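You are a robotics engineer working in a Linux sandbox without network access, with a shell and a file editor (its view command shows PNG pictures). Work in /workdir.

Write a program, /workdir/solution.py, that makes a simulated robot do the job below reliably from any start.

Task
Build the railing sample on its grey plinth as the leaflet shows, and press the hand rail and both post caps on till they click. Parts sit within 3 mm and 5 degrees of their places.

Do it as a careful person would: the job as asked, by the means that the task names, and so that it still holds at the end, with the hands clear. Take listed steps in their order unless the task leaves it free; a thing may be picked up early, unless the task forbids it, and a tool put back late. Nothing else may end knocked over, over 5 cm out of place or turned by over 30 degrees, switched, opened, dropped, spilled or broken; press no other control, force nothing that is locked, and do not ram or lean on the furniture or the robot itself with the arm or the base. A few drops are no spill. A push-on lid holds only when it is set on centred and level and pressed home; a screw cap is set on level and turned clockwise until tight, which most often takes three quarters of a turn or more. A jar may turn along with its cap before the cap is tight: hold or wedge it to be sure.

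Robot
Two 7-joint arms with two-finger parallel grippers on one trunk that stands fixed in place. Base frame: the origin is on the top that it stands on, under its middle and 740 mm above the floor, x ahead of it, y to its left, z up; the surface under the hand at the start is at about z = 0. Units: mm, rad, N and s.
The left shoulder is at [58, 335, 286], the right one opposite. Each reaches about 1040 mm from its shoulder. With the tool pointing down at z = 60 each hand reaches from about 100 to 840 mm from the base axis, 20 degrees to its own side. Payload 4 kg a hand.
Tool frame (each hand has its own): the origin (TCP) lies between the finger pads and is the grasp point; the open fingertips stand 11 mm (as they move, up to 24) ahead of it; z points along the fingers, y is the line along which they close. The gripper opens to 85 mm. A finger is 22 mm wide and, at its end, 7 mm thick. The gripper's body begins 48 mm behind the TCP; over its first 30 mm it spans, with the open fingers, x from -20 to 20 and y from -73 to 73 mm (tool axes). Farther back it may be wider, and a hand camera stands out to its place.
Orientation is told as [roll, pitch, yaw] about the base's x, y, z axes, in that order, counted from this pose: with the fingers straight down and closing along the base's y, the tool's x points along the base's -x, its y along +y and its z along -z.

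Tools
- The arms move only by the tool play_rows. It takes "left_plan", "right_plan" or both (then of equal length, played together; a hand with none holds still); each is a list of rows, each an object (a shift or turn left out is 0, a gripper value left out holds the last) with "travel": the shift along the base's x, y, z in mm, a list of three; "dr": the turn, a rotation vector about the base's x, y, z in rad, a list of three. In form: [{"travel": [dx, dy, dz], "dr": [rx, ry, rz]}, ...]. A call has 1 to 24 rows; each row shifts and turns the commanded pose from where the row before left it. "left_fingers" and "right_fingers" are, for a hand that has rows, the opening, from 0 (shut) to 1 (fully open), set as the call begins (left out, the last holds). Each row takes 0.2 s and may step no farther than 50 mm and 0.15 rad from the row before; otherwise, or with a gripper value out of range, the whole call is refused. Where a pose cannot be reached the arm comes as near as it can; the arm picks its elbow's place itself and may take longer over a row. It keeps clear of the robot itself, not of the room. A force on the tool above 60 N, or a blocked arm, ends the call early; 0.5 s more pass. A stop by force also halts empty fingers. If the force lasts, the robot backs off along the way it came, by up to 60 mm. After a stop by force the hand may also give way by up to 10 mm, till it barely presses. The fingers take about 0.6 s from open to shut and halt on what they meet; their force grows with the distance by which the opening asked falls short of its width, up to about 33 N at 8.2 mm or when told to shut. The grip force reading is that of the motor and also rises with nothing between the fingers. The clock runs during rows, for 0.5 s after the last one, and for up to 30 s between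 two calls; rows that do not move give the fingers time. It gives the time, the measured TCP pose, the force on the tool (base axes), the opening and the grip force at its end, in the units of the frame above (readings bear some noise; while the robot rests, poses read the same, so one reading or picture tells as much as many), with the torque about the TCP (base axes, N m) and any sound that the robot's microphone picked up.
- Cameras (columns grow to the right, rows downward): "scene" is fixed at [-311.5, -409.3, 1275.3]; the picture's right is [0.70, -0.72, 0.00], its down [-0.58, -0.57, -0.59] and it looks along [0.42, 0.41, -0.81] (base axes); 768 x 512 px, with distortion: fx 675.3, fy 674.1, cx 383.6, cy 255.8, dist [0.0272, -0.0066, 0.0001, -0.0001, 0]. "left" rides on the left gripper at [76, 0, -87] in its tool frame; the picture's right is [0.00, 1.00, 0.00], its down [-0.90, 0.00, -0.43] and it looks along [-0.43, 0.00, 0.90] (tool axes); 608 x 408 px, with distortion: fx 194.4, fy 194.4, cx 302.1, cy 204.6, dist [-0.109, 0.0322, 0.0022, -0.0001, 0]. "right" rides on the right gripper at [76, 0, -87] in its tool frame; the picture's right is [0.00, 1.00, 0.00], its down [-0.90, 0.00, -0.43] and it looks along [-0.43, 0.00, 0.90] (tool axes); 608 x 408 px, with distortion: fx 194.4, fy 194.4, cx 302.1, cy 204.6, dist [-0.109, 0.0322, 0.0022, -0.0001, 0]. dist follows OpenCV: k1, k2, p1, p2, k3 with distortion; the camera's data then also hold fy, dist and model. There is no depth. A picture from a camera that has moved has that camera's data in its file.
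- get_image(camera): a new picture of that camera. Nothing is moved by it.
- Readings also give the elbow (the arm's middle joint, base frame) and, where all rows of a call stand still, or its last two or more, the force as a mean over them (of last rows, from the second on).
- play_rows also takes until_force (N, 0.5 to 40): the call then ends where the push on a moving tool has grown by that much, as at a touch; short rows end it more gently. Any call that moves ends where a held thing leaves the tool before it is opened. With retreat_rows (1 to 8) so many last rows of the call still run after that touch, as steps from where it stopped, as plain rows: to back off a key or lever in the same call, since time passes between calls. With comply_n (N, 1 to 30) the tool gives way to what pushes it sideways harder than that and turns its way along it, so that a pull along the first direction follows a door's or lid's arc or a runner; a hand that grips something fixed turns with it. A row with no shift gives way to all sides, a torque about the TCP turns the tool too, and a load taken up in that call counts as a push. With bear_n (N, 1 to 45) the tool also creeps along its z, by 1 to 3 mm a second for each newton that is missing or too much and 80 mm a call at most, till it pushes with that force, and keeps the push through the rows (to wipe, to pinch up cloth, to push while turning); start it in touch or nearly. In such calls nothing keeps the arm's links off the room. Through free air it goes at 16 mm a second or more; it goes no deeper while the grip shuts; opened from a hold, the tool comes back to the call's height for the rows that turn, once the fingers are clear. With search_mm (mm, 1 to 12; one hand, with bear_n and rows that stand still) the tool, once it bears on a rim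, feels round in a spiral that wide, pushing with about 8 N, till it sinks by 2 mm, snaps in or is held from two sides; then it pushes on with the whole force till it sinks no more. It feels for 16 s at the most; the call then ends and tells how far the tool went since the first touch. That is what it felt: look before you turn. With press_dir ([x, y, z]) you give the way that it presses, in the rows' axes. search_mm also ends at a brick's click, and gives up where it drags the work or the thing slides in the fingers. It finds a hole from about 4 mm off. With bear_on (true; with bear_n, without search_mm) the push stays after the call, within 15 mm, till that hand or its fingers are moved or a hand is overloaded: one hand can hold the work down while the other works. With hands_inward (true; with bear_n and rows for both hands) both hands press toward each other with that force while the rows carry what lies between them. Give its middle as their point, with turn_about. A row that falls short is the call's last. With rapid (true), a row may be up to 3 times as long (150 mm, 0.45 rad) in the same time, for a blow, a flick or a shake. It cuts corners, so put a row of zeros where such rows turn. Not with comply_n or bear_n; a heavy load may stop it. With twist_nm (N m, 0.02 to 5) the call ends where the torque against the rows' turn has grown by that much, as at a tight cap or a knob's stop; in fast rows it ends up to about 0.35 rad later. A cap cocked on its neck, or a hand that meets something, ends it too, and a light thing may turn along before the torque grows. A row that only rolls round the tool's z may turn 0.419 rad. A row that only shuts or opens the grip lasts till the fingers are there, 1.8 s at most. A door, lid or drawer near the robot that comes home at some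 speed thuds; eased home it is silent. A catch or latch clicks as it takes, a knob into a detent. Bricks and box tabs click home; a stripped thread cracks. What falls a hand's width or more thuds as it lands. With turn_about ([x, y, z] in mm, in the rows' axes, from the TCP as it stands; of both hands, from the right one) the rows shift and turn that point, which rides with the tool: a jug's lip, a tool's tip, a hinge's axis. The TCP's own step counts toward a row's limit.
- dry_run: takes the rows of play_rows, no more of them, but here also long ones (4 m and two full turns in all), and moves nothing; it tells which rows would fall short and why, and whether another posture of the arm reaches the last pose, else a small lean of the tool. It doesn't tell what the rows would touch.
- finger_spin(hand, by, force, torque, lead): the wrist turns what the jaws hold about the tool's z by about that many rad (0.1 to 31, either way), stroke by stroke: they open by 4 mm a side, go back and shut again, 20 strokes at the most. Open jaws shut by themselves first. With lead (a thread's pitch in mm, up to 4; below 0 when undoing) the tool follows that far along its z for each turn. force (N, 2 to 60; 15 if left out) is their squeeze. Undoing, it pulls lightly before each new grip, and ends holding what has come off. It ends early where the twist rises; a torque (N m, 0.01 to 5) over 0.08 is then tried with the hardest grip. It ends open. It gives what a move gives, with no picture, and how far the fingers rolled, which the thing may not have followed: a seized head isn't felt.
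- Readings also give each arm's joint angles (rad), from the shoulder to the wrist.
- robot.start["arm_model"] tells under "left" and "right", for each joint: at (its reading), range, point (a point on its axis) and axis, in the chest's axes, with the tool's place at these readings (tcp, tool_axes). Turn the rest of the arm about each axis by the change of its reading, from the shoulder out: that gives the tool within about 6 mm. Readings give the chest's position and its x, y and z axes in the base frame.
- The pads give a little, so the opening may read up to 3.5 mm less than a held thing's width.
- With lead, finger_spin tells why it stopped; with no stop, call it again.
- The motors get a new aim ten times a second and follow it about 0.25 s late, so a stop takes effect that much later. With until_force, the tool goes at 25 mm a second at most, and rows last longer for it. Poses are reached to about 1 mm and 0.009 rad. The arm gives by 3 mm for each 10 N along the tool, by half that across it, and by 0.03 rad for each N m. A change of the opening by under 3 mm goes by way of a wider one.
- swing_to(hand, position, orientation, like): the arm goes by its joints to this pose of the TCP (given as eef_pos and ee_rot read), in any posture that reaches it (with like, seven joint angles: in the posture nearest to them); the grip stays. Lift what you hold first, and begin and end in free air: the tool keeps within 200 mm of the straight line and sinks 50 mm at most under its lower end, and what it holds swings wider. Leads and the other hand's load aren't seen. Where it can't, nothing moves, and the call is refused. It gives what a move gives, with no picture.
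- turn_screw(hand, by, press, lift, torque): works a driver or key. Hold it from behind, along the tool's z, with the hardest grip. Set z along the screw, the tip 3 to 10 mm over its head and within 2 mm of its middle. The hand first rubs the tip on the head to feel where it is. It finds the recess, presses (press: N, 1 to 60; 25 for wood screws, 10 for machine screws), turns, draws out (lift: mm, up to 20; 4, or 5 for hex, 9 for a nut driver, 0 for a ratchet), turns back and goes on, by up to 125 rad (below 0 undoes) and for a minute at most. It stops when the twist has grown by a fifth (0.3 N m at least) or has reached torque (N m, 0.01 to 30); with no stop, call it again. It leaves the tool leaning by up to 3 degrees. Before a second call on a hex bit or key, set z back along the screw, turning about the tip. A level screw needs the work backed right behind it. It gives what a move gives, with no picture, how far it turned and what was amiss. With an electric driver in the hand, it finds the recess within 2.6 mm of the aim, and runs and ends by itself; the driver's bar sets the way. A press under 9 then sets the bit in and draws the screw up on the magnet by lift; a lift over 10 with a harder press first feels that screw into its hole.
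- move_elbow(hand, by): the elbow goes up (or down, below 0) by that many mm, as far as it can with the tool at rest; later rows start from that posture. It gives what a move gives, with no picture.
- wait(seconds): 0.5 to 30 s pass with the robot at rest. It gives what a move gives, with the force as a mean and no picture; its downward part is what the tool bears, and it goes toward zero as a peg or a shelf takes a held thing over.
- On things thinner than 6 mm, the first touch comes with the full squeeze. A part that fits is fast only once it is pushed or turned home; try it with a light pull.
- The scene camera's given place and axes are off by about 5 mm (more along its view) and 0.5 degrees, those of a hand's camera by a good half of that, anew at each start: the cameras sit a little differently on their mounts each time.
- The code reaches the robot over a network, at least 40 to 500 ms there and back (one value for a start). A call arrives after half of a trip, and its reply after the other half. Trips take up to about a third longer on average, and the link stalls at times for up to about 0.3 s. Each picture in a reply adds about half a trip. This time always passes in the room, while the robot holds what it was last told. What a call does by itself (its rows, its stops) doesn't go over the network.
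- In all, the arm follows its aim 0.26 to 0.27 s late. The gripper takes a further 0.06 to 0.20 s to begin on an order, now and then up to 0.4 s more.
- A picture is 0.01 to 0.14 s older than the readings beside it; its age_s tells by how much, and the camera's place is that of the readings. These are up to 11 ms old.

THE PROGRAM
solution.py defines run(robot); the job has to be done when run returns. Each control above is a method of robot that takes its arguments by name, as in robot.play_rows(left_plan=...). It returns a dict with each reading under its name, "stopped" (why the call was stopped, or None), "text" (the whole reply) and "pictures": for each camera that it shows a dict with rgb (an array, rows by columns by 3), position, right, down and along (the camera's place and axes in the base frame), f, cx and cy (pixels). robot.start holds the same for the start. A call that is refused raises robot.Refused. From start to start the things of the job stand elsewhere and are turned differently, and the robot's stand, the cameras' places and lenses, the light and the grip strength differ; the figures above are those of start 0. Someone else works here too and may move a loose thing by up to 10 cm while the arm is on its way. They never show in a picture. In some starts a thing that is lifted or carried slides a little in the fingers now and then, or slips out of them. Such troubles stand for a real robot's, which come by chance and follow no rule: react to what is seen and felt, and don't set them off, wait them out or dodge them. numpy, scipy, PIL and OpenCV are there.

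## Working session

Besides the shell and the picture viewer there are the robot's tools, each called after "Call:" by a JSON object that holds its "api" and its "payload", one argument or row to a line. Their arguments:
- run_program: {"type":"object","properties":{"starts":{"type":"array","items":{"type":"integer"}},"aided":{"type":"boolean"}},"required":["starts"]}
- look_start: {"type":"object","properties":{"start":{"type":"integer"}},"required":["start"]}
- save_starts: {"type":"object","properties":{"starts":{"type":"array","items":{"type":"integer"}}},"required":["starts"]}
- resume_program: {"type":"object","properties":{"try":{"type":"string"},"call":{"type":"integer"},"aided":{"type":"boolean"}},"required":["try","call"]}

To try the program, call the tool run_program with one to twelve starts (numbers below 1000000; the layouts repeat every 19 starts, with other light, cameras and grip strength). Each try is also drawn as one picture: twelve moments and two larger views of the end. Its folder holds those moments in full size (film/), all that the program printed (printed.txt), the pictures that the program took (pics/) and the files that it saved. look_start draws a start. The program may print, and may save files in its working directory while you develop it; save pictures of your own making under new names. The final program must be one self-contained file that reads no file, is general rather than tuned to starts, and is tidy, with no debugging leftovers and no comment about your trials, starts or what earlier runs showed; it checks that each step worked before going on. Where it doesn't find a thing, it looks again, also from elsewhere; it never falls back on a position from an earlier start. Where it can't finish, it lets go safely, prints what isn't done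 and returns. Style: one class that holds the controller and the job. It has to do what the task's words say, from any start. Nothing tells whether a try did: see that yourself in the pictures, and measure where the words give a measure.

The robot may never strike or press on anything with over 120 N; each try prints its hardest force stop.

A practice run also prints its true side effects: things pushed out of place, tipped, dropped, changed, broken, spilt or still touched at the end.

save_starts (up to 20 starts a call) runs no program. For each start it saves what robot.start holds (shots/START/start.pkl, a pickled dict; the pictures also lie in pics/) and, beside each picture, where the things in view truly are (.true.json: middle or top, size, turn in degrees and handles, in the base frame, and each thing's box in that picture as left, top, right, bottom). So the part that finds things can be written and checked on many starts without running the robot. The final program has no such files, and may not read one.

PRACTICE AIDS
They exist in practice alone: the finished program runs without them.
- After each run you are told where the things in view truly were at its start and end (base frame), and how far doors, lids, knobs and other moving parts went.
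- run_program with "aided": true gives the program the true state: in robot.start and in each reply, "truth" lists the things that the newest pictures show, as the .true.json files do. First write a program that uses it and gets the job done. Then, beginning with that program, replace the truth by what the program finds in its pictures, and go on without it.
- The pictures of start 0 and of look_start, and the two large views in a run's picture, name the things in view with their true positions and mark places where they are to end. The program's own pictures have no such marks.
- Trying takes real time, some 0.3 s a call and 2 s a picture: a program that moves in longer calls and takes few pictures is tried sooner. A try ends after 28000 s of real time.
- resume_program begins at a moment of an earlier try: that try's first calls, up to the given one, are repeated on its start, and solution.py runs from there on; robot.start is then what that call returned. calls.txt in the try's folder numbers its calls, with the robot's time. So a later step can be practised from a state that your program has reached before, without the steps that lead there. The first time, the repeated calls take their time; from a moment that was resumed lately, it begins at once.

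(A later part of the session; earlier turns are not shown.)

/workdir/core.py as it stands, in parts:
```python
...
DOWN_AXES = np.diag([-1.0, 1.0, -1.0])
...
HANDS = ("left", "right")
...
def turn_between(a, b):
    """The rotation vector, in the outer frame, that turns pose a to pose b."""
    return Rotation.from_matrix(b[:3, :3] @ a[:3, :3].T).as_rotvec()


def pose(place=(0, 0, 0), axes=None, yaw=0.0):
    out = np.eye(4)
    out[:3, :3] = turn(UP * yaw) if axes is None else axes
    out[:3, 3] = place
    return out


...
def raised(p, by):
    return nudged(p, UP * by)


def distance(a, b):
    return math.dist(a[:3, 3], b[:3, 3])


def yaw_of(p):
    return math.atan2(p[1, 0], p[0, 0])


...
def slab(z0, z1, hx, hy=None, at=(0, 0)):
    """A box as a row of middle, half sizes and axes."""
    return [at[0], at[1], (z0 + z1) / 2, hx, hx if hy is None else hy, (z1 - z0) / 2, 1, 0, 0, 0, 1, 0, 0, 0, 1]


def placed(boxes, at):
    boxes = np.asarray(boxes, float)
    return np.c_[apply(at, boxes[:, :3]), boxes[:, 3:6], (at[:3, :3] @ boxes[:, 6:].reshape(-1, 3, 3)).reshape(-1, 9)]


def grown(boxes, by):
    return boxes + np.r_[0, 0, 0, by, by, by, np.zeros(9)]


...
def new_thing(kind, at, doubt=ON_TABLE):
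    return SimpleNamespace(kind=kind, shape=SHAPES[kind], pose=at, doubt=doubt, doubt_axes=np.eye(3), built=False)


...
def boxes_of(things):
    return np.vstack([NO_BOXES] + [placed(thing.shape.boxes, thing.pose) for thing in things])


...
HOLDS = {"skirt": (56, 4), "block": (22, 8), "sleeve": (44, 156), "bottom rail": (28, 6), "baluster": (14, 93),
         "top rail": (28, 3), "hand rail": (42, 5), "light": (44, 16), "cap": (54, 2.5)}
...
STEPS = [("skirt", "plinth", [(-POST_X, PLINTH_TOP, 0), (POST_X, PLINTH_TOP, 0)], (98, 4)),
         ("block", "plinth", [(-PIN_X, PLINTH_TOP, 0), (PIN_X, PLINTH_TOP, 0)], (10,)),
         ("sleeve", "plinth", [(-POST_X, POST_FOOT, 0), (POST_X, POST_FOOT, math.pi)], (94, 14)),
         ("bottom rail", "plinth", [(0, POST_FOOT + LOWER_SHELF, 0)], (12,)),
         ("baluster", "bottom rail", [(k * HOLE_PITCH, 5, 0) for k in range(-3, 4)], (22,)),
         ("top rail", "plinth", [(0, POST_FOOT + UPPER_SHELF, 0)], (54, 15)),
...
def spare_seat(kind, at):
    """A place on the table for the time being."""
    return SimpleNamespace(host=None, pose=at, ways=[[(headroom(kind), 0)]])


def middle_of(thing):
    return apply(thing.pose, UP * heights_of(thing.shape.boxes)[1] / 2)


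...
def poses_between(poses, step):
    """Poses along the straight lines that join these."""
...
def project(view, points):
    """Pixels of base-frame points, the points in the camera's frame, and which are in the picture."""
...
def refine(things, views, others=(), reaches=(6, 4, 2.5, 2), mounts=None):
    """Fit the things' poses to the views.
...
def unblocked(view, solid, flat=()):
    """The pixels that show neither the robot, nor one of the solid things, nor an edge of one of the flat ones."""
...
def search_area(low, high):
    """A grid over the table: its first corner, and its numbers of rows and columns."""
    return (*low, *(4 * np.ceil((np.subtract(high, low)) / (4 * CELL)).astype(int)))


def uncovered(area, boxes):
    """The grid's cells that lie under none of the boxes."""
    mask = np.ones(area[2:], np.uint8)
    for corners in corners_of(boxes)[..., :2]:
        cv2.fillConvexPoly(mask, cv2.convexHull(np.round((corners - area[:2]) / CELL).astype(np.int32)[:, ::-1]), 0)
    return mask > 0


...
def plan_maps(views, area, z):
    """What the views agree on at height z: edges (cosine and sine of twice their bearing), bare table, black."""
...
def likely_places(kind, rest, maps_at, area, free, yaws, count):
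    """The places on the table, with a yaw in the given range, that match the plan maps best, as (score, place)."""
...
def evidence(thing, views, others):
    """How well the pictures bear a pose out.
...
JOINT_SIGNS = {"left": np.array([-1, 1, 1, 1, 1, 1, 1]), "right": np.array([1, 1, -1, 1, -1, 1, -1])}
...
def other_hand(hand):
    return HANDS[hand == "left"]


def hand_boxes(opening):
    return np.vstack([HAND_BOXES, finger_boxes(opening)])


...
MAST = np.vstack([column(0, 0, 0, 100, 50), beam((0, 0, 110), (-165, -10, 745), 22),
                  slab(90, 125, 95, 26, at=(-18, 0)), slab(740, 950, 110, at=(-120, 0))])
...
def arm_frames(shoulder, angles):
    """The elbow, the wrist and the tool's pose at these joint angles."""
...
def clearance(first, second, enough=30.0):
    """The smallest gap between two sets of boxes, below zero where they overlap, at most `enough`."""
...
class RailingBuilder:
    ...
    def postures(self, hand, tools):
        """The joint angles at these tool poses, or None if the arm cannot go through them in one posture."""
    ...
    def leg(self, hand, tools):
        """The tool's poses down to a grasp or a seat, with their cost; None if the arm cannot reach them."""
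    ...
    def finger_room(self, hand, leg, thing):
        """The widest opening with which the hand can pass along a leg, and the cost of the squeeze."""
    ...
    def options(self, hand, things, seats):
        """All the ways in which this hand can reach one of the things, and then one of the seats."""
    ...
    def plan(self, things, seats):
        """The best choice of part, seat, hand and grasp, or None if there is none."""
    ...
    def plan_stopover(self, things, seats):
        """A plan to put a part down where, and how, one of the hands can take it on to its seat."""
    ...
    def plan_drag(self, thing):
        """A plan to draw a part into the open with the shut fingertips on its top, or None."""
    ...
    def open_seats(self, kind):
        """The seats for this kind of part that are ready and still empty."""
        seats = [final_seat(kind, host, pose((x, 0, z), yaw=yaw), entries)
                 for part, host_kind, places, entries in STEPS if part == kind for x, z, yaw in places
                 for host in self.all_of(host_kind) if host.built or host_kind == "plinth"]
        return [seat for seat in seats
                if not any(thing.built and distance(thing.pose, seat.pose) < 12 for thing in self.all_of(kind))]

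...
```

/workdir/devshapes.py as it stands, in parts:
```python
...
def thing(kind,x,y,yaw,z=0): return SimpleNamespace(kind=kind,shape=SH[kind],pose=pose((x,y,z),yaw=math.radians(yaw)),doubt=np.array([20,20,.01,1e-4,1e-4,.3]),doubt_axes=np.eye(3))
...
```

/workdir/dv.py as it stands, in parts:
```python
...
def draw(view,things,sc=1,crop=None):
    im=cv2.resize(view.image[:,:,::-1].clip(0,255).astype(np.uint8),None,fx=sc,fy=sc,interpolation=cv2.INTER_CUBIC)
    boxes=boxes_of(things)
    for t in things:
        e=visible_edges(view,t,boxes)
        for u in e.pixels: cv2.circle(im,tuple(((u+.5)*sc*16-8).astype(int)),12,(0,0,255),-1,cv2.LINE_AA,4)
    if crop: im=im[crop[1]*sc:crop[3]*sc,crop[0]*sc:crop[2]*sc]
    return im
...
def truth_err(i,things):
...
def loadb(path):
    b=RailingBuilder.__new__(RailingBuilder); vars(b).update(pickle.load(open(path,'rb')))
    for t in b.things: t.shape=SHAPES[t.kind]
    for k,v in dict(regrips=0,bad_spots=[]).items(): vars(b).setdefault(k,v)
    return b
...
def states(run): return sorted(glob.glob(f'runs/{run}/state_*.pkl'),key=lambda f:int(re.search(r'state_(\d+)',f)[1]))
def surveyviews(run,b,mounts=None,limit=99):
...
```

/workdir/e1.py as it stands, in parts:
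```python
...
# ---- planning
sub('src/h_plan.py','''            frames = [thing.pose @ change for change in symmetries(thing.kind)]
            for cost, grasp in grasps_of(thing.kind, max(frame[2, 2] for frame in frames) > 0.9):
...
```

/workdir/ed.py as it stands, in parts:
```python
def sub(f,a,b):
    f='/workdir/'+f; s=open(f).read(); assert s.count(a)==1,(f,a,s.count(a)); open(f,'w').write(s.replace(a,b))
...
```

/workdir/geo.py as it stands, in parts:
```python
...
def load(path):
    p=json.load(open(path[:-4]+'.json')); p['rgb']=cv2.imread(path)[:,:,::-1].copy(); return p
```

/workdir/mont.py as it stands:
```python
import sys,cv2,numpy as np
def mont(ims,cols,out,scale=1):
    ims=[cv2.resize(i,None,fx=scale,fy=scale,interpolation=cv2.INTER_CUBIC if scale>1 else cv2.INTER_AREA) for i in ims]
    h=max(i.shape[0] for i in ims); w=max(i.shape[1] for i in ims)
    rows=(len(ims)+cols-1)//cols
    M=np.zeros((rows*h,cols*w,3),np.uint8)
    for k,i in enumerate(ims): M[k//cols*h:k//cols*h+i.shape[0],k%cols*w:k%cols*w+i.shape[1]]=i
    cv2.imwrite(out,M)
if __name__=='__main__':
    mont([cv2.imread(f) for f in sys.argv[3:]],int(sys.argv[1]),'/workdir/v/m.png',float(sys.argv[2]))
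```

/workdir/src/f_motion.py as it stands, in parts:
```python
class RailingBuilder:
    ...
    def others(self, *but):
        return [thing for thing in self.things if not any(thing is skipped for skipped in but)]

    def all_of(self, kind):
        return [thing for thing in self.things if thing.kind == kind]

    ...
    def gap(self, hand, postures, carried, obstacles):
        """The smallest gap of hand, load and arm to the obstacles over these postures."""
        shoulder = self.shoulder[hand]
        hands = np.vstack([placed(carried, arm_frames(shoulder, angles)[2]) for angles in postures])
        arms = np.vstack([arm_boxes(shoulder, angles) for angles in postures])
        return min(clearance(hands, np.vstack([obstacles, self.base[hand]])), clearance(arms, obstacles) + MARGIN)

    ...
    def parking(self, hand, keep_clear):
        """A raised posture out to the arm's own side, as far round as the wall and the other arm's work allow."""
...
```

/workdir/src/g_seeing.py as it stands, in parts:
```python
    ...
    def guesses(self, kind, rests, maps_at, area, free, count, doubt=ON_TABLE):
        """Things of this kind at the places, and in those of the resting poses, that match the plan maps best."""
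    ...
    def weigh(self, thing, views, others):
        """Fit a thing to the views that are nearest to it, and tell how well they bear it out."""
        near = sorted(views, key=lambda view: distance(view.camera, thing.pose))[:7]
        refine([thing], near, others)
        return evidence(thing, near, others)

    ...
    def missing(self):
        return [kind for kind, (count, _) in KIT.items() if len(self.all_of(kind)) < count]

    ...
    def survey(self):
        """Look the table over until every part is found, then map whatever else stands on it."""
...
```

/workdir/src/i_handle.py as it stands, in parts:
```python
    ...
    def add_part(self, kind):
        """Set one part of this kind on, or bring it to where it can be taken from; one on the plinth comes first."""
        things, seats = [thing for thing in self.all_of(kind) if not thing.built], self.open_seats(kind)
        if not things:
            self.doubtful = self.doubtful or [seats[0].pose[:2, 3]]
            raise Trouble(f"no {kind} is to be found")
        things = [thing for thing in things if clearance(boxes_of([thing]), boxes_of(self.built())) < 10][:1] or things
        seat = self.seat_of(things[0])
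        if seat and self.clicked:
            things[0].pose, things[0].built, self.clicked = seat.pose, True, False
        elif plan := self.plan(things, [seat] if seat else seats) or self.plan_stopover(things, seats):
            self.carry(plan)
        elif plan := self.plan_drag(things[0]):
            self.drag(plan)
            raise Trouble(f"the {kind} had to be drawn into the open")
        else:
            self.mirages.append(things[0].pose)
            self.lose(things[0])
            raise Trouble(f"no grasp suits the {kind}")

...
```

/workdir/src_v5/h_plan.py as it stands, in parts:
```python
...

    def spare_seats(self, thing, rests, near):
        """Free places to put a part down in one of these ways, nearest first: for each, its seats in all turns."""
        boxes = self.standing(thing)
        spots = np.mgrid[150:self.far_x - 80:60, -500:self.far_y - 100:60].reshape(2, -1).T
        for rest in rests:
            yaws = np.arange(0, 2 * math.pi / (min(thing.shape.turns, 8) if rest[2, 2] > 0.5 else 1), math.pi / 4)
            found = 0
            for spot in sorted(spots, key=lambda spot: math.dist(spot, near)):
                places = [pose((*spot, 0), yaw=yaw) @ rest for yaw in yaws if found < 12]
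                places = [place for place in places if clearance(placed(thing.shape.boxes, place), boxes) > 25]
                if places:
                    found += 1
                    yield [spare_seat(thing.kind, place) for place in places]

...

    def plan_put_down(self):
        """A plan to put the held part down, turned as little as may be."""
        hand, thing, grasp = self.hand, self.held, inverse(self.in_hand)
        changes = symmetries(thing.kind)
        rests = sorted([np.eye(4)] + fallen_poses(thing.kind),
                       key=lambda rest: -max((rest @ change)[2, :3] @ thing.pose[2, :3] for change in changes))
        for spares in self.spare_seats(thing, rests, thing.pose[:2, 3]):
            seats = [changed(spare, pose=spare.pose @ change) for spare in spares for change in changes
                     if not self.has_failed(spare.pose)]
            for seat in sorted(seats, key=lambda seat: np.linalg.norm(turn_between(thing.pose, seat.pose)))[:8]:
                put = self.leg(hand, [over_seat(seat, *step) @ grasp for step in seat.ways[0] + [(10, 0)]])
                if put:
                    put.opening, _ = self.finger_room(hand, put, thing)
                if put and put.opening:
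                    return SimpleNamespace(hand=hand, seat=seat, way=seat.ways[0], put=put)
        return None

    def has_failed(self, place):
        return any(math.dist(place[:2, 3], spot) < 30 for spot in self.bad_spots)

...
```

```bash
cd /workdir && cat t10.py t12.py t28.py; cat geo.py | head -40; python - <<'E'
from dv import *
import glob
for r in sorted(glob.glob('runs/01[2589]_*')):
    s=states(r[5:])
    if s:
        try:
            d=pickle.load(open(s[0],'rb')); print(r,len(s),d['far_x'],d['far_y'])
        except Exception as e: print(r,e)
E
```

```text
from dv import *
def mkb(n):
    T,C,M,area=pickle.load(open(f'v/scene{n}.pkl','rb')); r=Fake(n); b=RailingBuilder(r)
    for t in T: t.shape=SHAPES[t.kind]
    b.things=T; b.clutter=C
    rack=b.all_of('rack')[0].pose; b.things+=[new_thing("baluster", rack @ pose((k * RACK_PITCH, 0, 8))) for k in range(-3, 4)]
    return b
if __name__=='__main__':
  for n in map(int,sys.argv[1:]):
    b=mkb(n); out=[]; t0=time.process_time()
    for step in STEPS:
        while seats:=b.open_seats(step[0]):
            things=[t for t in b.all_of(step[0]) if not t.built]
            p=b.plan(things,seats) or b.plan_stopover(things,seats)
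            if p:
                h=p.hand; b.hand=h; b.held=p.thing; b.in_hand=inverse(p.grasp); p.thing.pose=raised(p.frame,14); b.opening[h]=HOLDS[step[0]][0]
                def put(hand,q):
                    T=arm_frames(b.shoulder[hand],q)[2]; b.aim[hand]=T; b.state[hand+'_joint angles']=q*JOINT_SIGNS[hand]; b.state[hand+'_eef_pos']=T[:3,3]; b.state[hand+'_ee_rot']=Rotation.from_matrix(T[:3,:3]@DOWN_AXES).as_euler('xyz')
                put(other_hand(h),b.parking(other_hand(h),p.room)); put(h,arm_angles(b.shoulder[h],p.thing.pose@p.grasp))
                res=[]; b.follow=lambda hand,tools:res.append(np.array([(t@b.in_hand)[:3,3] for t in tools])); b.withdraw=b.approach=lambda *a:None
                t1=time.process_time(); b.bring(over_seat(p.seat,*p.way[0])); b.held=None
                info='SWING' if not res else f"L{np.linalg.norm(np.diff(res[0][:,:2],axis=0),axis=1).sum():.0f}/{math.dist(res[0][0,:2],res[0][-1,:2]):.0f}z{np.median(res[0][:,2]):.0f}"
                info+=f"t{time.process_time()-t1:.0f}" if time.process_time()-t1>1.5 else ''
            if p is None: t,s=things[0],seats[0]; out.append(f'{step[0]}:NONE@{t.pose[:2,3].round()}')
            else:
                t,s=p.thing,p.seat; z=p.grasp[:3,2]; out.append(f'{step[0][:3]}{"" if s.final else "STOP"}:{info}')
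                b.state[p.hand+'_joint angles']=p.put.chain[0]*JOINT_SIGNS[p.hand]
            t.pose=s.pose; t.built=s.final
    print(n,round(time.process_time()-t0),' '.join(out))
from dv import *
b=loadb('runs/015_start0/state_160.pkl')
things=[t for t in b.all_of('block') if not t.built]
p=b.plan(things,b.open_seats('block'))
tool=p.pick.tools[-1]; print(tool)
b2=loadb('runs/015_start0/state_167.pkl'); print(b2.tool('right'), b2.state['right_elbow'], b2.angles('right'))
for z in (103.5,90,80,60,33):
    t=tool.copy(); t[2,3]=z
    s=b.all_of('sleeve')[0]
    print(z,apply(inverse(t)@s.pose,[[x,y,190] for x in(-22,22) for y in (-22,22)]).round().tolist())
print(HAND_BOXES[:,:6])
from dv import *
b=loadb('runs/019_start12/state_131.pkl'); print(b.far_x,b.far_y,[(t.kind,t.pose[:2,3]) for t in b.things if t.kind=='leaflet'])
p=b.plan(b.all_of('sleeve'),b.open_seats('sleeve')); print(p.hand,p.pick.tools[-1],p.pick.chain[0])
t=raised(p.pick.tools[-1],243-p.pick.tools[-1][2,3]); hb=placed(hand_boxes(60),t)
print(corners_of(hb).reshape(-1,3).max(0),corners_of(hb).reshape(-1,3).min(0), clearance(hb,boxes_of(b.all_of('leaflet'))),clearance(hb,b.clutter),clearance(hb,b.room))
import numpy as np, cv2, json, pickle
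def Kd(p):
    return np.array([[p['f'],0,p['cx']],[0,p.get('fy',p['f']),p['cy']],[0,0,1.]]), np.array(p['dist'],float)
def Rm(p):
    R=np.array([p['right'],p['down'],p['along']],float).T
    u,s,vt=np.linalg.svd(R); return u@vt
def ray(p,uv):
    K,d=Kd(p)
    n=cv2.undistortPointsIter(np.array(uv,float).reshape(-1,1,2),K,d,None,None,(3,50,1e-9)).reshape(-1,2)
    return np.c_[n,np.ones(len(n))]@Rm(p).T
def onz(p,uv,z):
    r=ray(p,uv); o=np.array(p['position'],float)
    return o+r*((z-o[2])/r[:,2])[:,None]
def proj(p,P):
    K,d=Kd(p); c=(np.array(P,float).reshape(-1,3)-np.array(p['position']))@Rm(p)
    return cv2.projectPoints(c,np.zeros(3),np.zeros(3),K,d)[0].reshape(-1,2)
def tri(obs):
    A=np.zeros((3,3));b=np.zeros(3)
    for p,uv in obs:
        r=ray(p,uv)[0]; r/=np.linalg.norm(r); M=np.eye(3)-np.outer(r,r); A+=M; b+=M@np.array(p['position'])
    return np.linalg.solve(A,b)
def st(i): return pickle.load(open(f'/workdir/shots/{i}/start.pkl','rb'))
def load(path):
    p=json.load(open(path[:-4]+'.json')); p['rgb']=cv2.imread(path)[:,:,::-1].copy(); return p
runs/012_start0 1 695.0 735.0
runs/012_start10 13 750.0 705.0
runs/012_start2 8 760.0 590.0
runs/012_start7 16 755.0 485.0
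runs/015_start0 13 695.0 735.0
runs/015_start10 15 750.0 705.0
runs/015_start2 15 760.0 590.0
runs/015_start7 22 755.0 485.0
runs/018_start1 17 740.0 625.0
runs/018_start12 13 700.0 835.0
runs/018_start13 16 700.0 1030.0
runs/018_start14 16 695.0 630.0
runs/018_start15 28 740.0 680.0
runs/018_start17 27 745.0 980.0
runs/018_start3 11 740.0 625.0
runs/018_start4 20 750.0 685.0
runs/018_start5 27 755.0 595.0
runs/018_start9 14 740.0 685.0
runs/019_start1 31 740.0 625.0
runs/019_start12 50 700.0 835.0
runs/019_start13 41 700.0 1030.0
runs/019_start14 20 695.0 630.0
runs/019_start15 44 740.0 680.0
runs/019_start3 35 740.0 625.0
runs/019_start4 49 750.0 685.0
runs/019_start5 44 755.0 595.0
runs/019_start6 38 740.0 995.0
runs/019_start8 13 740.0 690.0
runs/019_start9 40 740.0 685.0
```

```bash
cd /workdir && cat > t31.py <<'E'
from dv import *
cv2.setNumThreads(1)
def put(b,hand,q):
    T=arm_frames(b.shoulder[hand],q)[2]; b.aim[hand]=T; b.state[hand+'_joint angles']=q*JOINT_SIGNS[hand]; b.state[hand+'_eef_pos']=T[:3,3]; b.state[hand+'_ee_rot']=Rotation.from_matrix(T[:3,:3]@DOWN_AXES).as_euler('xyz')
def dry(b):
    out=[]
    while kind:=next((k for k,*_ in STEPS if b.open_seats(k)),None):
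        seats=b.open_seats(kind); things=[t for t in b.all_of(kind) if not t.built]
        if not things: out.append(kind+':MISSING'); break
        p=b.plan(things,seats) or b.plan_stopover(things,seats)
        if p is None: t,s=things[0],seats[0]; out.append(f'{kind}:NONE@{t.pose[:2,3].round()}')
        else:
            t,s=p.thing,p.seat
            if not s.host or p.cost>9: out.append(f'{kind}{"" if s.host else " STOP"}:{p.cost:.0f}')
            put(b,other_hand(p.hand),b.parking(other_hand(p.hand),p.room)); put(b,p.hand,p.put.chain[0])
        t.pose=s.pose; t.built=bool(s.host)
        if len(out)>12: break
    return out
if __name__=='__main__':
  for run in sys.argv[1:]:
    i=int(run[9:]); b=loadb(states(run)[0]); V=surveyviews(run,b,None,14)
    b.room[1,0]=b.far_x+55
    b.mounts={h:np.eye(4) for h in HANDS}; b.clutter=np.array([slab(0,290,2000)]); b.things=[]; b.mirages=[]
    b.views=V; rounds=[]; b.sweep=lambda *a:(rounds.append(1),[])[1]; b.slide=lambda *a,**k:None
    t=time.process_time(); b.survey(); t=time.process_time()-t
    sup=[evidence(x,sorted(V,key=lambda v:distance(v.camera,x.pose))[:7],b.others(x)).support for x in b.things if x.kind!='baluster']
    E=truth_err(i,b.things); err=[d for k,d,a in E if d<20]
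    print(run,len(V),'rounds',len(rounds),f'{t:.0f}s sup {np.mean(sup):.2f} min {min(sup):.2f} err {np.sqrt(np.mean(np.square(err))):.2f}',[e for e in E if e[1]>3],b.missing(),len(b.clutter),*[f"{m[:3,3].round(1)}{np.degrees(turn_between(np.eye(4),m)).round(1)}" for h,m in b.mounts.items()])
    pickle.dump({k:v for k,v in vars(b).items() if k not in('views','sweep','slide')},open(f'v/sv{i}.pkl','wb'))
    print('     ',dry(b),flush=True)
E
export OMP_NUM_THREADS=1 OPENBLAS_NUM_THREADS=1
(python t31.py 019_start14 019_start12 019_start13 019_start1 019_start3 019_start4 015_start0 015_start2 > v/a.txt 2>&1 &) ; python t31.py 019_start5 019_start6 019_start8 019_start9 019_start15 018_start17 015_start7 015_start10 > v/b.txt 2>&1; sleep 20; cat v/a.txt v/b.txt
```

```text
Still running in the background as job /tmp/bash_jobs.1000/c6248837a1cc (pid 7015).
```

```bash
cd /workdir && cat v/a.txt v/b.txt
```

```text
019_start14 14 rounds 1 64s sup 0.84 min 0.76 err 0.77 [] [] 13 [ 3.3 -2.   7.3][-0.2  0.2 -0.1] [0.3 0.4 1.2][-0.   0.4 -0.2]
      ['hand rail STOP:8']
019_start12 12 rounds 1 57s sup 0.79 min 0.67 err 0.77 [] [] 13 [-0.3 -0.9 -2.1][-0.2 -0.  -0. ] [2.6 3.3 0.4][ 0. -0. -0.]
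      []
019_start13 12 rounds 1 57s sup 0.83 min 0.75 err 0.61 [] [] 13 [-1.  -0.9 -2.9][ 0.1 -0.1  0.3] [-0.   0.6 -6.3][-0.3  0.  -0.1]
      []
019_start1 12 rounds 3 171s sup 0.81 min 0.68 err 0.63 [('sleeve', np.float64(278.6), 55)] ['sleeve'] 39 [ 1.5 -1.  -4.2][-0.2  0.2  0.2] [1.4 0.9 7.7][-0.   0.1 -0.2]
      ['sleeve:MISSING']
019_start3 12 rounds 1 59s sup 0.78 min 0.51 err 0.57 [] [] 21 [-0.8  1.7 -1.1][ 0.1  0.2 -0.1] [ 3.5 -0.8 -2.6][-0.3 -0.1 -0.3]
      ['bottom rail STOP:5']
019_start4 12 rounds 1 55s sup 0.82 min 0.68 err 0.72 [] [] 13 [-0.  -0.3 -0.1][ 0.1  0.1 -0.1] [-0.8  0.7  4. ][ 0.1 -0.   0.2]
      []
015_start0 14 rounds 1 63s sup 0.81 min 0.74 err 0.69 [] [] 13 [-2.1 -1.6  2.3][-0.4 -0.3  0.1] [-2.8  3.5  4.8][-0.1  0.2 -0.1]
      ['block:NONE@[121. 147.]', 'light STOP:9']
019_start5 12 rounds 1 59s sup 0.83 min 0.69 err 0.59 [] [] 11 [ 3.3 -1.8 -2.2][-0.1 -0.1  0. ] [0.  1.  3.9][-0.2  0.2  0. ]
      []
019_start6 12 rounds 1 58s sup 0.81 min 0.69 err 0.49 [] [] 11 [ 1.7 -2.1  2.2][0.2 0.  0.1] [ 4.3  3.6 -6.6][-0.1  0.2 -0.3]
      []
019_start8 12 rounds 1 61s sup 0.82 min 0.70 err 0.45 [] [] 15 [-0.6 -2.1 -1.1][-0.2  0.3  0.1] [ 0.9 -1.  -1.3][ 0.   0.3 -0.1]
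      []
019_start9 12 rounds 1 59s sup 0.82 min 0.72 err 0.81 [] [] 13 [-2.6  2.5 -3.1][ 0.2 -0.2  0.2] [ 0.6 -2.2 -4. ][ 0.2  0.4 -0. ]
      ['sleeve:11']
019_start15 12 rounds 1 59s sup 0.83 min 0.71 err 0.65 [] [] 13 [ 1.9 -2.5 -2.4][ 0.1 -0.   0.2] [-0.5 -1.  -3. ][-0.   0.1  0.1]
      []
018_start17 12 rounds 2 114s sup 0.78 min 0.68 err 0.46 [] [] 27 [-0.7 -2.5 -3.7][-0.2  0.1 -0.1] [-0.5  1.  -1.5][ 0.   0.1 -0.4]
      []
015_start7 12 rounds 1 57s sup 0.85 min 0.72 err 0.90 [] [] 13 [-2.1  0.4  0.1][-0.3  0.   0.1] [ 3.7 -0.3  2. ][ 0.1 -0.   0.1]
      []
015_start10 12 rounds 1 60s sup 0.84 min 0.70 err 0.59 [] [] 11 [-0.5  0.6 -1.5][-0.2 -0.1 -0.2] [-0.2 -2.7 -4.2][ 0.1 -0.  -0.1]
      []
```

```bash
cd /workdir && grep -E "MISSING|SURVEY" runs/019_start1/log.txt | head -3 | cut -c1-700; grep -E "MISSING|SURVEY" runs/018_start17/log.txt | head -3 | cut -c1-700; grep -E "PICK|SURVEY|TROUBLE" runs/015_start0/log.txt | cut -c1-700 | head; python - <<'E'
from dv import *
b=loadb('v/sv0.pkl'); print([(t.kind,t.pose[:2,3].round(),round(math.degrees(yaw_of(t.pose)))) for t in b.things]); print(b.clutter[:,:6], b.shoulder)
E
```

```text
MISSING []
SURVEY [('plinth', [387.0, 119.8], 90.1), ('leaflet', [622.2, 409.8], 0.1), ('hand rail', [372.4, 502.4], -0.2), ('bottom rail', [384.1, 366.5], 0.4), ('top rail', [403.3, 435.2], 177.8), ('rack', [312.6, -235.7], 167.9), ('light', [531.9, -20.4], 39.2), ('light', [516.0, -296.6], 4.6), ('skirt', [156.5, 539.1], 46.6), ('skirt', [219.3, -380.5], 44.2), ('cap', [337.7, 572.8], 78.6), ('cap', [227.8, 275.8], 58.0), ('block', [228.5, -85.2], -3.0), ('block', [574.8, 90.0], -1.7), ('sleeve', [561.5, -149.5], 170.1), ('sleeve', [371.2, -362.6], 121.9)] 13 cpu 48.815765168
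MISSING []
MISSING []
SURVEY [('plinth', [387.0, 469.8], 90.0), ('leaflet', [622.4, 759.5], 0.1), ('hand rail', [376.0, 890.4], 170.9), ('bottom rail', [367.6, 714.8], 0.8), ('top rail', [403.2, 800.2], 178.1), ('rack', [315.4, 57.9], 23.1), ('light', [161.0, 401.9], 68.3), ('light', [77.0, 223.8], 15.7), ('skirt', [502.4, 434.5], 18.0), ('skirt', [191.2, 587.0], 49.9), ('cap', [60.8, 674.9], 44.1), ('cap', [34.6, 769.2], 74.6), ('block', [482.1, 316.0], 67.2), ('block', [215.0, 480.2], 36.5), ('sleeve', [244.1, 267.7], -153.4), ('sleeve', [568.4, 280.0], -68.7)] 13 cpu 45.031446558
MISSING []
SURVEY [('plinth', [336.7, 219.5], 90.0), ('leaflet', [572.3, 509.4], 0.0), ('hand rail', [340.8, 636.6], 11.9), ('bottom rail', [329.3, 469.4], 2.3), ('top rail', [341.4, 551.5], 0.0), ('rack', [321.7, -67.5], 166.8), ('light', [68.6, -123.9], 58.2), ('light', [21.5, 99.5], 47.1), ('skirt', [472.9, 229.1], 76.8), ('skirt', [181.5, 307.2], 42.3), ('cap', [227.7, 397.2], 82.8), ('cap', [23.9, 552.2], 41.5), ('block', [114.9, 451.6], 24.9), ('block', [121.1, 146.8], 27.4), ('sleeve', [171.4, 89.2], 176.2), ('sleeve', [364.2, -247.1], -147.7)] 27 cpu 68.408958774
PICK #49 skirt right (472.9 229.1 0.0) pitch 0.5 open 72 72 to (336.8 69.5 28.0) cost 4.2 cpu 69
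TROUBLE #72 the skirt did not stay where it was set at (333.7 91.4 117.1)
PICK #81 skirt right (336.1 68.3 27.9) pitch 0.5 open 72 72 to (337.0 69.5 27.9) cost 4.8 cpu 73
PICK #105 skirt left (181.5 307.2 0.0) pitch -0.5 open 72 72 to (336.7 369.6 27.9) cost 5.9 cpu 75
PICK #129 block left (114.9 451.6 0.0) pitch -0.6 open 38 38 to (336.8 274.4 27.8) cost 4.8 cpu 77
TROUBLE #140 the left arm was held up on its way at (134.8 371.2 74.1)
PICK #160 block right (121.1 146.8 0.0) pitch 0.0 open 38 38 to (336.8 164.4 27.8) cost 5.0 cpu 80
TROUBLE #166 the right arm was held up on its way at (123.9 156.9 103.5)
PICK #178 block left (150.5 339.9 0.0) pitch -0.6 open 38 38 to (336.8 164.4 27.8) cost 6.0 cpu 89
[('plinth', array([337., 219.]), 90), ('leaflet', array([572., 509.]), 0), ('hand rail', array([341., 636.]), 12), ('bottom rail', array([329., 469.]), 2), ('top rail', array([341., 552.]), 0), ('rack', array([322., -68.]), 167), ('light', array([22., 99.]), 47), ('light', array([  69., -124.]), 58), ('skirt', array([473., 229.]), 77), ('skirt', array([182., 307.]), 42), ('cap', array([228., 397.]), 83), ('cap', array([ 24., 552.]), 42), ('block', array([115., 451.]), 25), ('block', array([121., 147.]), 27), ('sleeve', array([172.,  89.]), 176), ('sleeve', array([ 364., -247.]), -148), ('baluster', array([426., -96.]), 164), ('baluster', array([391., -88.]), 171), ('baluster', array([356., -80.]), 158), ('baluster', array([321., -72.]), 155), ('baluster', array([286., -64.]), 158), ('baluster', array([251., -56.]), 165), ('baluster', array([215., -48.]), 162)]
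[[ 223.75 -420.     30.     15.     13.75   30.  ]
 [ 227.5  -376.25   30.     11.25   30.     30.  ]
 [ 231.25 -345.     30.      7.5     1.25   30.  ]
 [ 253.75 -418.75   30.     15.     12.5    30.  ]
 [ 256.25 -376.25   30.     17.5    30.     30.  ]
 [ 245.   -345.     30.      6.25    1.25   30.  ]
 [ 345.   -416.25   30.     13.75   10.     30.  ]
 [ 342.5  -376.25   30.     16.25   30.     30.  ]
 [ 341.25 -336.25   30.     17.5    10.     30.  ]
 [ 386.25 -416.25   30.     27.5    10.     30.  ]
 [ 386.25 -376.25   30.     27.5    30.     30.  ]
 [ 383.75 -336.25   30.     25.     10.     30.  ]
 [   0.   -965.    145.   2000.    500.    145.  ]] {'left': array([ 59.9, 330. , 285.7]), 'right': array([  59.9, -330. ,  285.7])}
```

```bash
cd /workdir && cat > t32.py <<'E'
from t31 import *
b=loadb('v/sv0.pkl')
for t,s in zip(b.all_of('skirt'),b.open_seats('skirt')): t.pose=s.pose; t.built=True
T=[t for t in b.all_of('block') if t.pose[1,3]<200]; seats=b.open_seats('block')
names=lambda hand:[('room',b.room),('mast',MAST),('baseL',b.base['left']),('baseR',b.base['right'])]+[(t.kind,boxes_of([t])) for t in b.others(T[0])]
seen=set()
for hand in HANDS:
  for o in sorted(b.options(hand,T,seats),key=lambda o:o.cost):
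    if id(o.pick) in seen: continue
    seen.add(id(o.pick)); leg=o.pick
    chain=b.postures(hand,poses_between(leg.tools+[raised(leg.tools[-1],60)],12))
    G=sorted((b.gap(hand,chain,hand_boxes(27),B) if 'base' not in n else clearance(np.vstack([placed(hand_boxes(27),t) for t in leg.tools]),B),n) for n,B in names(hand))[:2]
    print(hand,round(o.cost,1),leg.tools[-1][:3,2].round(2),leg.tools[-1][:3,0].round(2),[(round(g,1),n) for g,n in G],b.finger_room(hand,leg,T[0]),b.finger_room(hand,o.put,T[0]))
print(b.plan(T,seats)); t=time.time(); print(b.plan_stopover(T,seats),time.time()-t); p=b.plan_drag(T[0]); print(p and (p.hand,[x[:3,3] for x in p.leg.tools]))
E
python t32.py
```

```text
left 4.0 [-0.09  0.18 -0.98] [ 0.44 -0.88 -0.2 ] [(-38.7, 'sleeve'), (8.4, 'room')] (None, inf) (None, inf)
left 4.2 [-0.17  0.35 -0.92] [ 0.41 -0.82 -0.39] [(-54.5, 'sleeve'), (8.4, 'room')] (None, inf) (None, inf)
left 5.6 [-0.25  0.5  -0.83] [ 0.37 -0.74 -0.56] [(-55.8, 'sleeve'), (8.3, 'room')] (None, inf) (None, inf)
left 6.2 [ 0.5   0.25 -0.83] [-0.74 -0.37 -0.56] [(-21.6, 'mast'), (-0.8, 'light')] (None, inf) (None, inf)
left 7.0 [-0.32  0.64 -0.7 ] [ 0.31 -0.62 -0.72] [(-55.8, 'sleeve'), (8.3, 'room')] (None, inf) (None, inf)
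left 7.1 [-0.64 -0.32 -0.7 ] [ 0.62  0.31 -0.72] [(-7.9, 'sleeve'), (8.3, 'room')] (None, inf) (38, 0)
left 7.4 [ 0.64  0.32 -0.7 ] [-0.62 -0.31 -0.72] [(-30.3, 'mast'), (-20.5, 'light')] (None, inf) (None, inf)
right 3.9 [-0.  0. -1.] [ 0.89  0.45 -0.  ] [(-25.2, 'sleeve'), (8.4, 'room')] (None, inf) (38, 0)
right 4.1 [-0.  0. -1.] [ 0.45 -0.89 -0.  ] [(-29.7, 'sleeve'), (8.4, 'room')] (None, inf) (38, 0)
right 4.3 [-0.  0. -1.] [-0.45  0.89  0.  ] [(-18.7, 'sleeve'), (8.4, 'room')] (None, inf) (38, 0)
right 4.7 [-0.  0. -1.] [-0.89 -0.45  0.  ] [(-25.2, 'sleeve'), (8.4, 'room')] (None, inf) (38, 0)
right 4.9 [ 0.18  0.09 -0.98] [0.88 0.44 0.2 ] [(-17.5, 'sleeve'), (8.4, 'room')] (None, inf) (38, 0)
right 5.3 [-0.09  0.18 -0.98] [ 0.44 -0.88 -0.2 ] [(-38.7, 'sleeve'), (8.4, 'room')] (None, inf) (None, inf)
right 5.3 [-0.18 -0.09 -0.98] [ 0.88  0.44 -0.2 ] [(-21.4, 'sleeve'), (8.4, 'room')] (None, inf) (38, 0)
right 5.3 [-0.09  0.18 -0.98] [-0.44  0.88  0.2 ] [(-27.1, 'sleeve'), (8.4, 'room')] (None, inf) (38, 0)
right 5.6 [ 0.09 -0.18 -0.98] [ 0.44 -0.88  0.2 ] [(-25.9, 'sleeve'), (8.4, 'room')] (None, inf) (38, 0)
right 5.8 [ 0.09 -0.18 -0.98] [-0.44  0.88 -0.2 ] [(1.0, 'sleeve'), (8.4, 'room')] (None, inf) (38, 0)
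right 5.8 [-0.18 -0.09 -0.98] [-0.88 -0.44  0.2 ] [(-21.4, 'sleeve'), (8.4, 'room')] (None, inf) (38, 0)
right 5.9 [ 0.35  0.17 -0.92] [0.82 0.41 0.39] [(-6.4, 'sleeve'), (8.4, 'room')] (None, inf) (38, 0)
right 6.0 [ 0.18  0.09 -0.98] [-0.88 -0.44 -0.2 ] [(-17.5, 'sleeve'), (8.4, 'room')] (None, inf) (38, 0)
right 6.7 [-0.35 -0.17 -0.92] [ 0.82  0.41 -0.39] [(-20.8, 'sleeve'), (8.4, 'room')] (None, inf) (38, 0)
right 6.8 [ 0.17 -0.35 -0.92] [ 0.41 -0.82  0.39] [(-44.4, 'baseL'), (-15.9, 'sleeve')] (None, inf) (38, 0)
right 6.9 [-0.35 -0.17 -0.92] [-0.82 -0.41  0.39] [(-20.8, 'sleeve'), (8.4, 'room')] (None, inf) (38, 0)
right 7.0 [ 0.5   0.25 -0.83] [0.74 0.37 0.56] [(-39.5, 'mast'), (1.9, 'sleeve')] (None, inf) (38, 0)
right 7.3 [ 0.35  0.17 -0.92] [-0.82 -0.41 -0.39] [(-6.4, 'sleeve'), (8.4, 'room')] (None, inf) (38, 0)
right 7.3 [ 0.17 -0.35 -0.92] [-0.41  0.82 -0.39] [(-44.4, 'baseL'), (8.4, 'room')] (None, inf) (38, 0)
right 7.5 [-0.17  0.35 -0.92] [-0.41  0.82  0.39] [(-54.5, 'sleeve'), (8.4, 'room')] (None, inf) (38, 0)
right 7.7 [-0.17  0.35 -0.92] [ 0.41 -0.82 -0.39] [(-54.5, 'sleeve'), (8.4, 'room')] (None, inf) (38, 0)
right 7.9 [ 0.25 -0.5  -0.83] [ 0.37 -0.74  0.56] [(-83.0, 'baseL'), (7.6, 'sleeve')] (None, inf) (38, 0)
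right 7.9 [-0.5  -0.25 -0.83] [-0.74 -0.37  0.56] [(-14.2, 'sleeve'), (8.3, 'room')] (None, inf) (38, 0)
right 8.2 [-0.5  -0.25 -0.83] [ 0.74  0.37 -0.56] [(-14.2, 'sleeve'), (8.3, 'room')] (None, inf) (38, 0)
right 8.5 [ 0.5   0.25 -0.83] [-0.74 -0.37 -0.56] [(-39.5, 'mast'), (-0.8, 'light')] (None, inf) (38, 0)
right 8.6 [ 0.64  0.32 -0.7 ] [0.62 0.31 0.72] [(-80.0, 'mast'), (1.8, 'light')] (None, inf) (38, 0)
right 8.9 [ 0.25 -0.5  -0.83] [-0.37  0.74 -0.56] [(-83.0, 'baseL'), (8.3, 'room')] (None, inf) (38, 0)
right 9.0 [-0.25  0.5  -0.83] [-0.37  0.74  0.56] [(-55.8, 'sleeve'), (8.3, 'room')] (None, inf) (38, 0)
right 9.1 [-0.25  0.5  -0.83] [ 0.37 -0.74 -0.56] [(-55.8, 'sleeve'), (8.3, 'room')] (None, inf) (38, 0)
right 9.7 [ 0.32 -0.64 -0.7 ] [ 0.31 -0.62  0.72] [(-83.0, 'baseL'), (8.3, 'room')] (None, inf) (38, 0)
right 10.0 [-0.64 -0.32 -0.7 ] [ 0.62  0.31 -0.72] [(-7.9, 'sleeve'), (8.3, 'room')] (None, inf) (38, 0)
right 10.0 [ 0.64  0.32 -0.7 ] [-0.62 -0.31 -0.72] [(-80.0, 'mast'), (-20.5, 'light')] (None, inf) (38, 0)
right 10.3 [-0.64 -0.32 -0.7 ] [-0.62 -0.31  0.72] [(-7.9, 'sleeve'), (8.3, 'room')] (None, inf) (38, 0)
right 11.1 [ 0.32 -0.64 -0.7 ] [-0.31  0.62 -0.72] [(-83.0, 'baseL'), (8.3, 'room')] (None, inf) (38, 0)
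right 11.2 [-0.32  0.64 -0.7 ] [ 0.31 -0.62 -0.72] [(-55.8, 'sleeve'), (8.3, 'room')] (None, inf) (38, 0)
None
None 14.259633302688599
('right', [array([114.04, 146.71,  81.45]), array([114.04, 146.71,  41.45]), array([ 66.41, 174.21,  41.45])])
```

```bash
cd /workdir && python - <<'E'
from ed import *
sub('src/h_plan.py','''    def spare_seats(self, thing, rests, near):''','''    def spare_seats(self, thing, rests, near, gap=25):''')
sub('src/h_plan.py','''if clearance(placed(thing.shape.boxes, place), boxes) > 25]''','''if clearance(placed(thing.shape.boxes, place), boxes, gap) == gap]''')
sub('src/h_plan.py','''    def plan_put_down(self):''','''    def can_grip(self, thing, without=None):
        """Whether a hand can get round a part where it is, or could if another were not there."""
        everything, self.things = self.things, self.others(without)
        plan, self.things = self.plan([thing], [spare_seat(thing.kind, thing.pose)]), everything
        return plan is not None

    def plan_clearing(self, thing):
        """A plan to move a loose part aside that keeps the hands from this one, or None."""
        near = [other for other in self.others(thing) if other.kind in HOLDS and other.kind != "baluster"
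                and not other.built and distance(other.pose, thing.pose) < 250 and not self.can_grip(thing)]
        for other, gap in itertools.product([other for other in near if self.can_grip(thing, other)], (110, 60)):
            for spares in self.spare_seats(other, [np.eye(4)], other.pose[:2, 3], gap):
                if plan := self.plan([other], [spare for spare in spares if not self.has_failed(spare.pose)]):
                    return plan
        return None

    def plan_put_down(self):''')
sub('src/i_handle.py','''        elif plan := self.plan(things, [seat] if seat else seats) or self.plan_stopover(things, seats):
''','''        elif plan := (self.plan(things, [seat] if seat else seats) or self.plan_clearing(things[0])
                      or self.plan_stopover(things, seats)):
''')
sub('t31.py',"b.plan(things,seats) or b.plan_stopover","b.plan(things,seats) or b.plan_clearing(things[0]) or b.plan_stopover")
sub('t31.py',"""out.append(f'{kind}{"" if s.host else " STOP"}:{p.cost:.0f}')""","""out.append(f'{t.kind}{"" if s.host else " STOP"+str(s.pose[:2,3])}:{p.cost:.0f}')""")
E
python build.py x_dev.py; cat > t33.py <<'E'
from t31 import *
for i in sys.argv[1:]:
    b=loadb(f'v/sv{i}.pkl'); t=time.time(); print(i,dry(b),round(time.time()-t))
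E
python t33.py 0
cat > t34.py <<'E'
from t31 import *
run=sys.argv[1]; i=int(run[9:]); b=loadb(f'v/sv{i}.pkl'); V=surveyviews(run,b,b.mounts,14)
truth=[t.pose for t in loadb(states(run)[0]).all_of('sleeve')]; print([(p[:2,3],math.degrees(yaw_of(p))) for p in truth])
b.things=[t for t in b.things if t.kind not in('sleeve','baluster')]
middle=b.far_y-500; area=search_area((-60,middle-700),(b.far_x,b.far_y))
for v in V: v.open=unblocked(v,b.things)
maps_at=functools.cache(lambda z:plan_maps(V,area,z)); free=uncovered(area,grown(boxes_of(b.things),6))
for s,p in likely_places('sleeve',np.eye(4),maps_at,area,free,(0,math.pi/2),12): print(round(s,2),p[:2,3],round(math.degrees(yaw_of(p))))
for p in truth:
    t=new_thing('sleeve',p); print(b.weigh(t,V,b.things))
E
python t34.py 019_start1; python t34.py 018_start17
```

```text
0 ['sleeve STOP[ 150. -200.]:3', 'light STOP[150. 220.]:9'] 16
[(array([ 561.52, -149.52]), 170.0899002764173), (array([ 371.2 , -362.57]), 121.88539883990737)]
0.55 [ 562.5 -150. ] 79
0.48 [ 370.  -362.5] 32
0.35 [695. 145.] 0
0.33 [-30.  327.5] 5
0.27 [695. 115.] 0
0.27 [-20.  302.5] 48
0.27 [695.   97.5] 0
0.26 [-20. -75.] 69
0.25 [692.5 170. ] 5
0.25 [ 522.5 -147.5] 0
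0.24 [725.  127.5] 58
0.24 [722.5 -17.5] 42
namespace(seen=np.float64(415.04253494822075), support=np.float64(0.8771274874584638), presence=np.float64(0.8771274874584638), merit=np.float64(0.8771274874584638))
namespace(seen=np.float64(348.83612437418765), support=np.float64(0.5962091187103231), presence=np.float64(0.5910935969541334), merit=np.float64(0.5910935969541334))
[(array([244.07, 267.71]), -153.44708492166268), (array([568.45, 280.  ]), -68.65898351098937)]
0.57 [567.5 277.5] 21
0.49 [237.5 265. ] 21
0.37 [695. 495.] 0
0.35 [ -7.5 285. ] 58
0.32 [705.  -97.5] 0
0.32 [730.  372.5] 53
0.32 [705.  -37.5] 0
0.31 [720. 485.] 58
0.31 [ 705.  -122.5] 0
0.31 [705.   87.5] 0
0.31 [705.  102.5] 0
0.3 [705.  117.5] 0
namespace(seen=np.float64(370.8796710556186), support=np.float64(0.8479363484557828), presence=np.float64(0.8479363484557828), merit=np.float64(0.8479363484557828))
namespace(seen=np.float64(230.29380441056756), support=np.float64(0.9179498354819289), presence=np.float64(0.9179498354819289), merit=np.float64(0.9179498354819289))
```

```bash
cd /workdir && cat >> t34.py <<'E'
for reaches in ((6,4,2.5,2),(10,8,6,4,2.5,2),(14,10,8,6,4,2.5,2)):
  print(reaches)
  for g in b.guesses('sleeve',[np.eye(4)],maps_at,area,free,2):
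    near=sorted(V,key=lambda v:distance(v.camera,g.pose))[:7]; refine([g],near,b.things,reaches); e=evidence(g,near,b.things); print('  ',g.pose[:2,3],round(math.degrees(yaw_of(g.pose))),round(e.merit,2),round(e.seen))
t=new_thing('sleeve',truth[int(sys.argv[2])]); near=sorted(V,key=lambda v:distance(v.camera,t.pose))[:6]
ims=[]
for v in near:
    u=project(v,middle_of(t))[0].astype(int).clip((100,100),(508,308)); ims.append(draw(v,[t],2,(u[0]-100,u[1]-100,u[0]+100,u[1]+100)))
mont(ims,3,'v/m.png',1)
E
python t34.py 018_start17 0 | tail -27; python t34.py 019_start1 1 | tail -27
```

```text
(6, 4, 2.5, 2)
   [569.45 279.77] 20 0.78 223
   [569.27 279.75] 111 0.74 235
   [569.24 279.57] -159 0.53 246
   [569.45 279.8 ] -70 0.9 230
   [238.01 264.95] 23 0.29 384
   [238.22 265.16] 114 0.24 377
   [238.19 265.13] -157 0.25 376
   [238.12 265.04] -67 0.28 380
(10, 8, 6, 4, 2.5, 2)
   [569.56 280.25] 20 0.8 223
   [569.52 280.28] 110 0.77 235
   [569.62 280.32] -160 0.59 246
   [569.52 280.24] -70 0.92 230
   [239.68 265.59] 24 0.33 381
   [240.04 265.56] 116 0.33 378
   [240.19 265.55] -154 0.41 372
   [239.86 265.49] -65 0.35 375
(14, 10, 8, 6, 4, 2.5, 2)
   [569.56 280.27] 20 0.8 223
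   [569.53 280.3 ] 110 0.77 235
   [569.62 280.35] -160 0.59 246
   [569.52 280.24] -70 0.92 230
   [240.76 266.05] 25 0.37 379
   [241.28 266.41] 116 0.35 373
   [242.56 266.88] -155 0.58 372
   [240.89 266.24] -65 0.37 374
(6, 4, 2.5, 2)
   [ 561.65 -149.67] 80 0.75 387
   [ 561.83 -149.63] 170 0.88 415
   [ 561.65 -149.71] -100 0.65 397
   [ 561.66 -149.66] -10 0.85 370
   [ 370.62 -362.28] 33 0.28 352
   [ 370.92 -362.45] 122 0.45 348
   [ 370.72 -362.3 ] -147 0.36 341
   [ 370.71 -362.25] -57 0.42 337
(10, 8, 6, 4, 2.5, 2)
   [ 561.64 -149.67] 80 0.75 387
   [ 561.82 -149.63] 170 0.88 415
   [ 561.65 -149.7 ] -100 0.65 397
   [ 561.66 -149.66] -10 0.85 370
   [ 372.08 -362.31] 29 0.41 347
   [ 372.63 -362.72] 116 0.79 348
   [ 372.6  -362.56] -154 0.65 336
   [ 372.69 -362.5 ] -64 0.73 330
(14, 10, 8, 6, 4, 2.5, 2)
   [ 561.64 -149.67] 80 0.75 387
   [ 561.83 -149.63] 170 0.88 415
   [ 561.65 -149.7 ] -100 0.65 397
   [ 561.66 -149.65] -10 0.85 370
   [ 372.76 -362.51] 25 0.56 345
   [ 372.77 -362.62] 115 0.83 347
   [ 372.76 -362.56] -155 0.69 334
   [ 372.77 -362.53] -65 0.75 330
```

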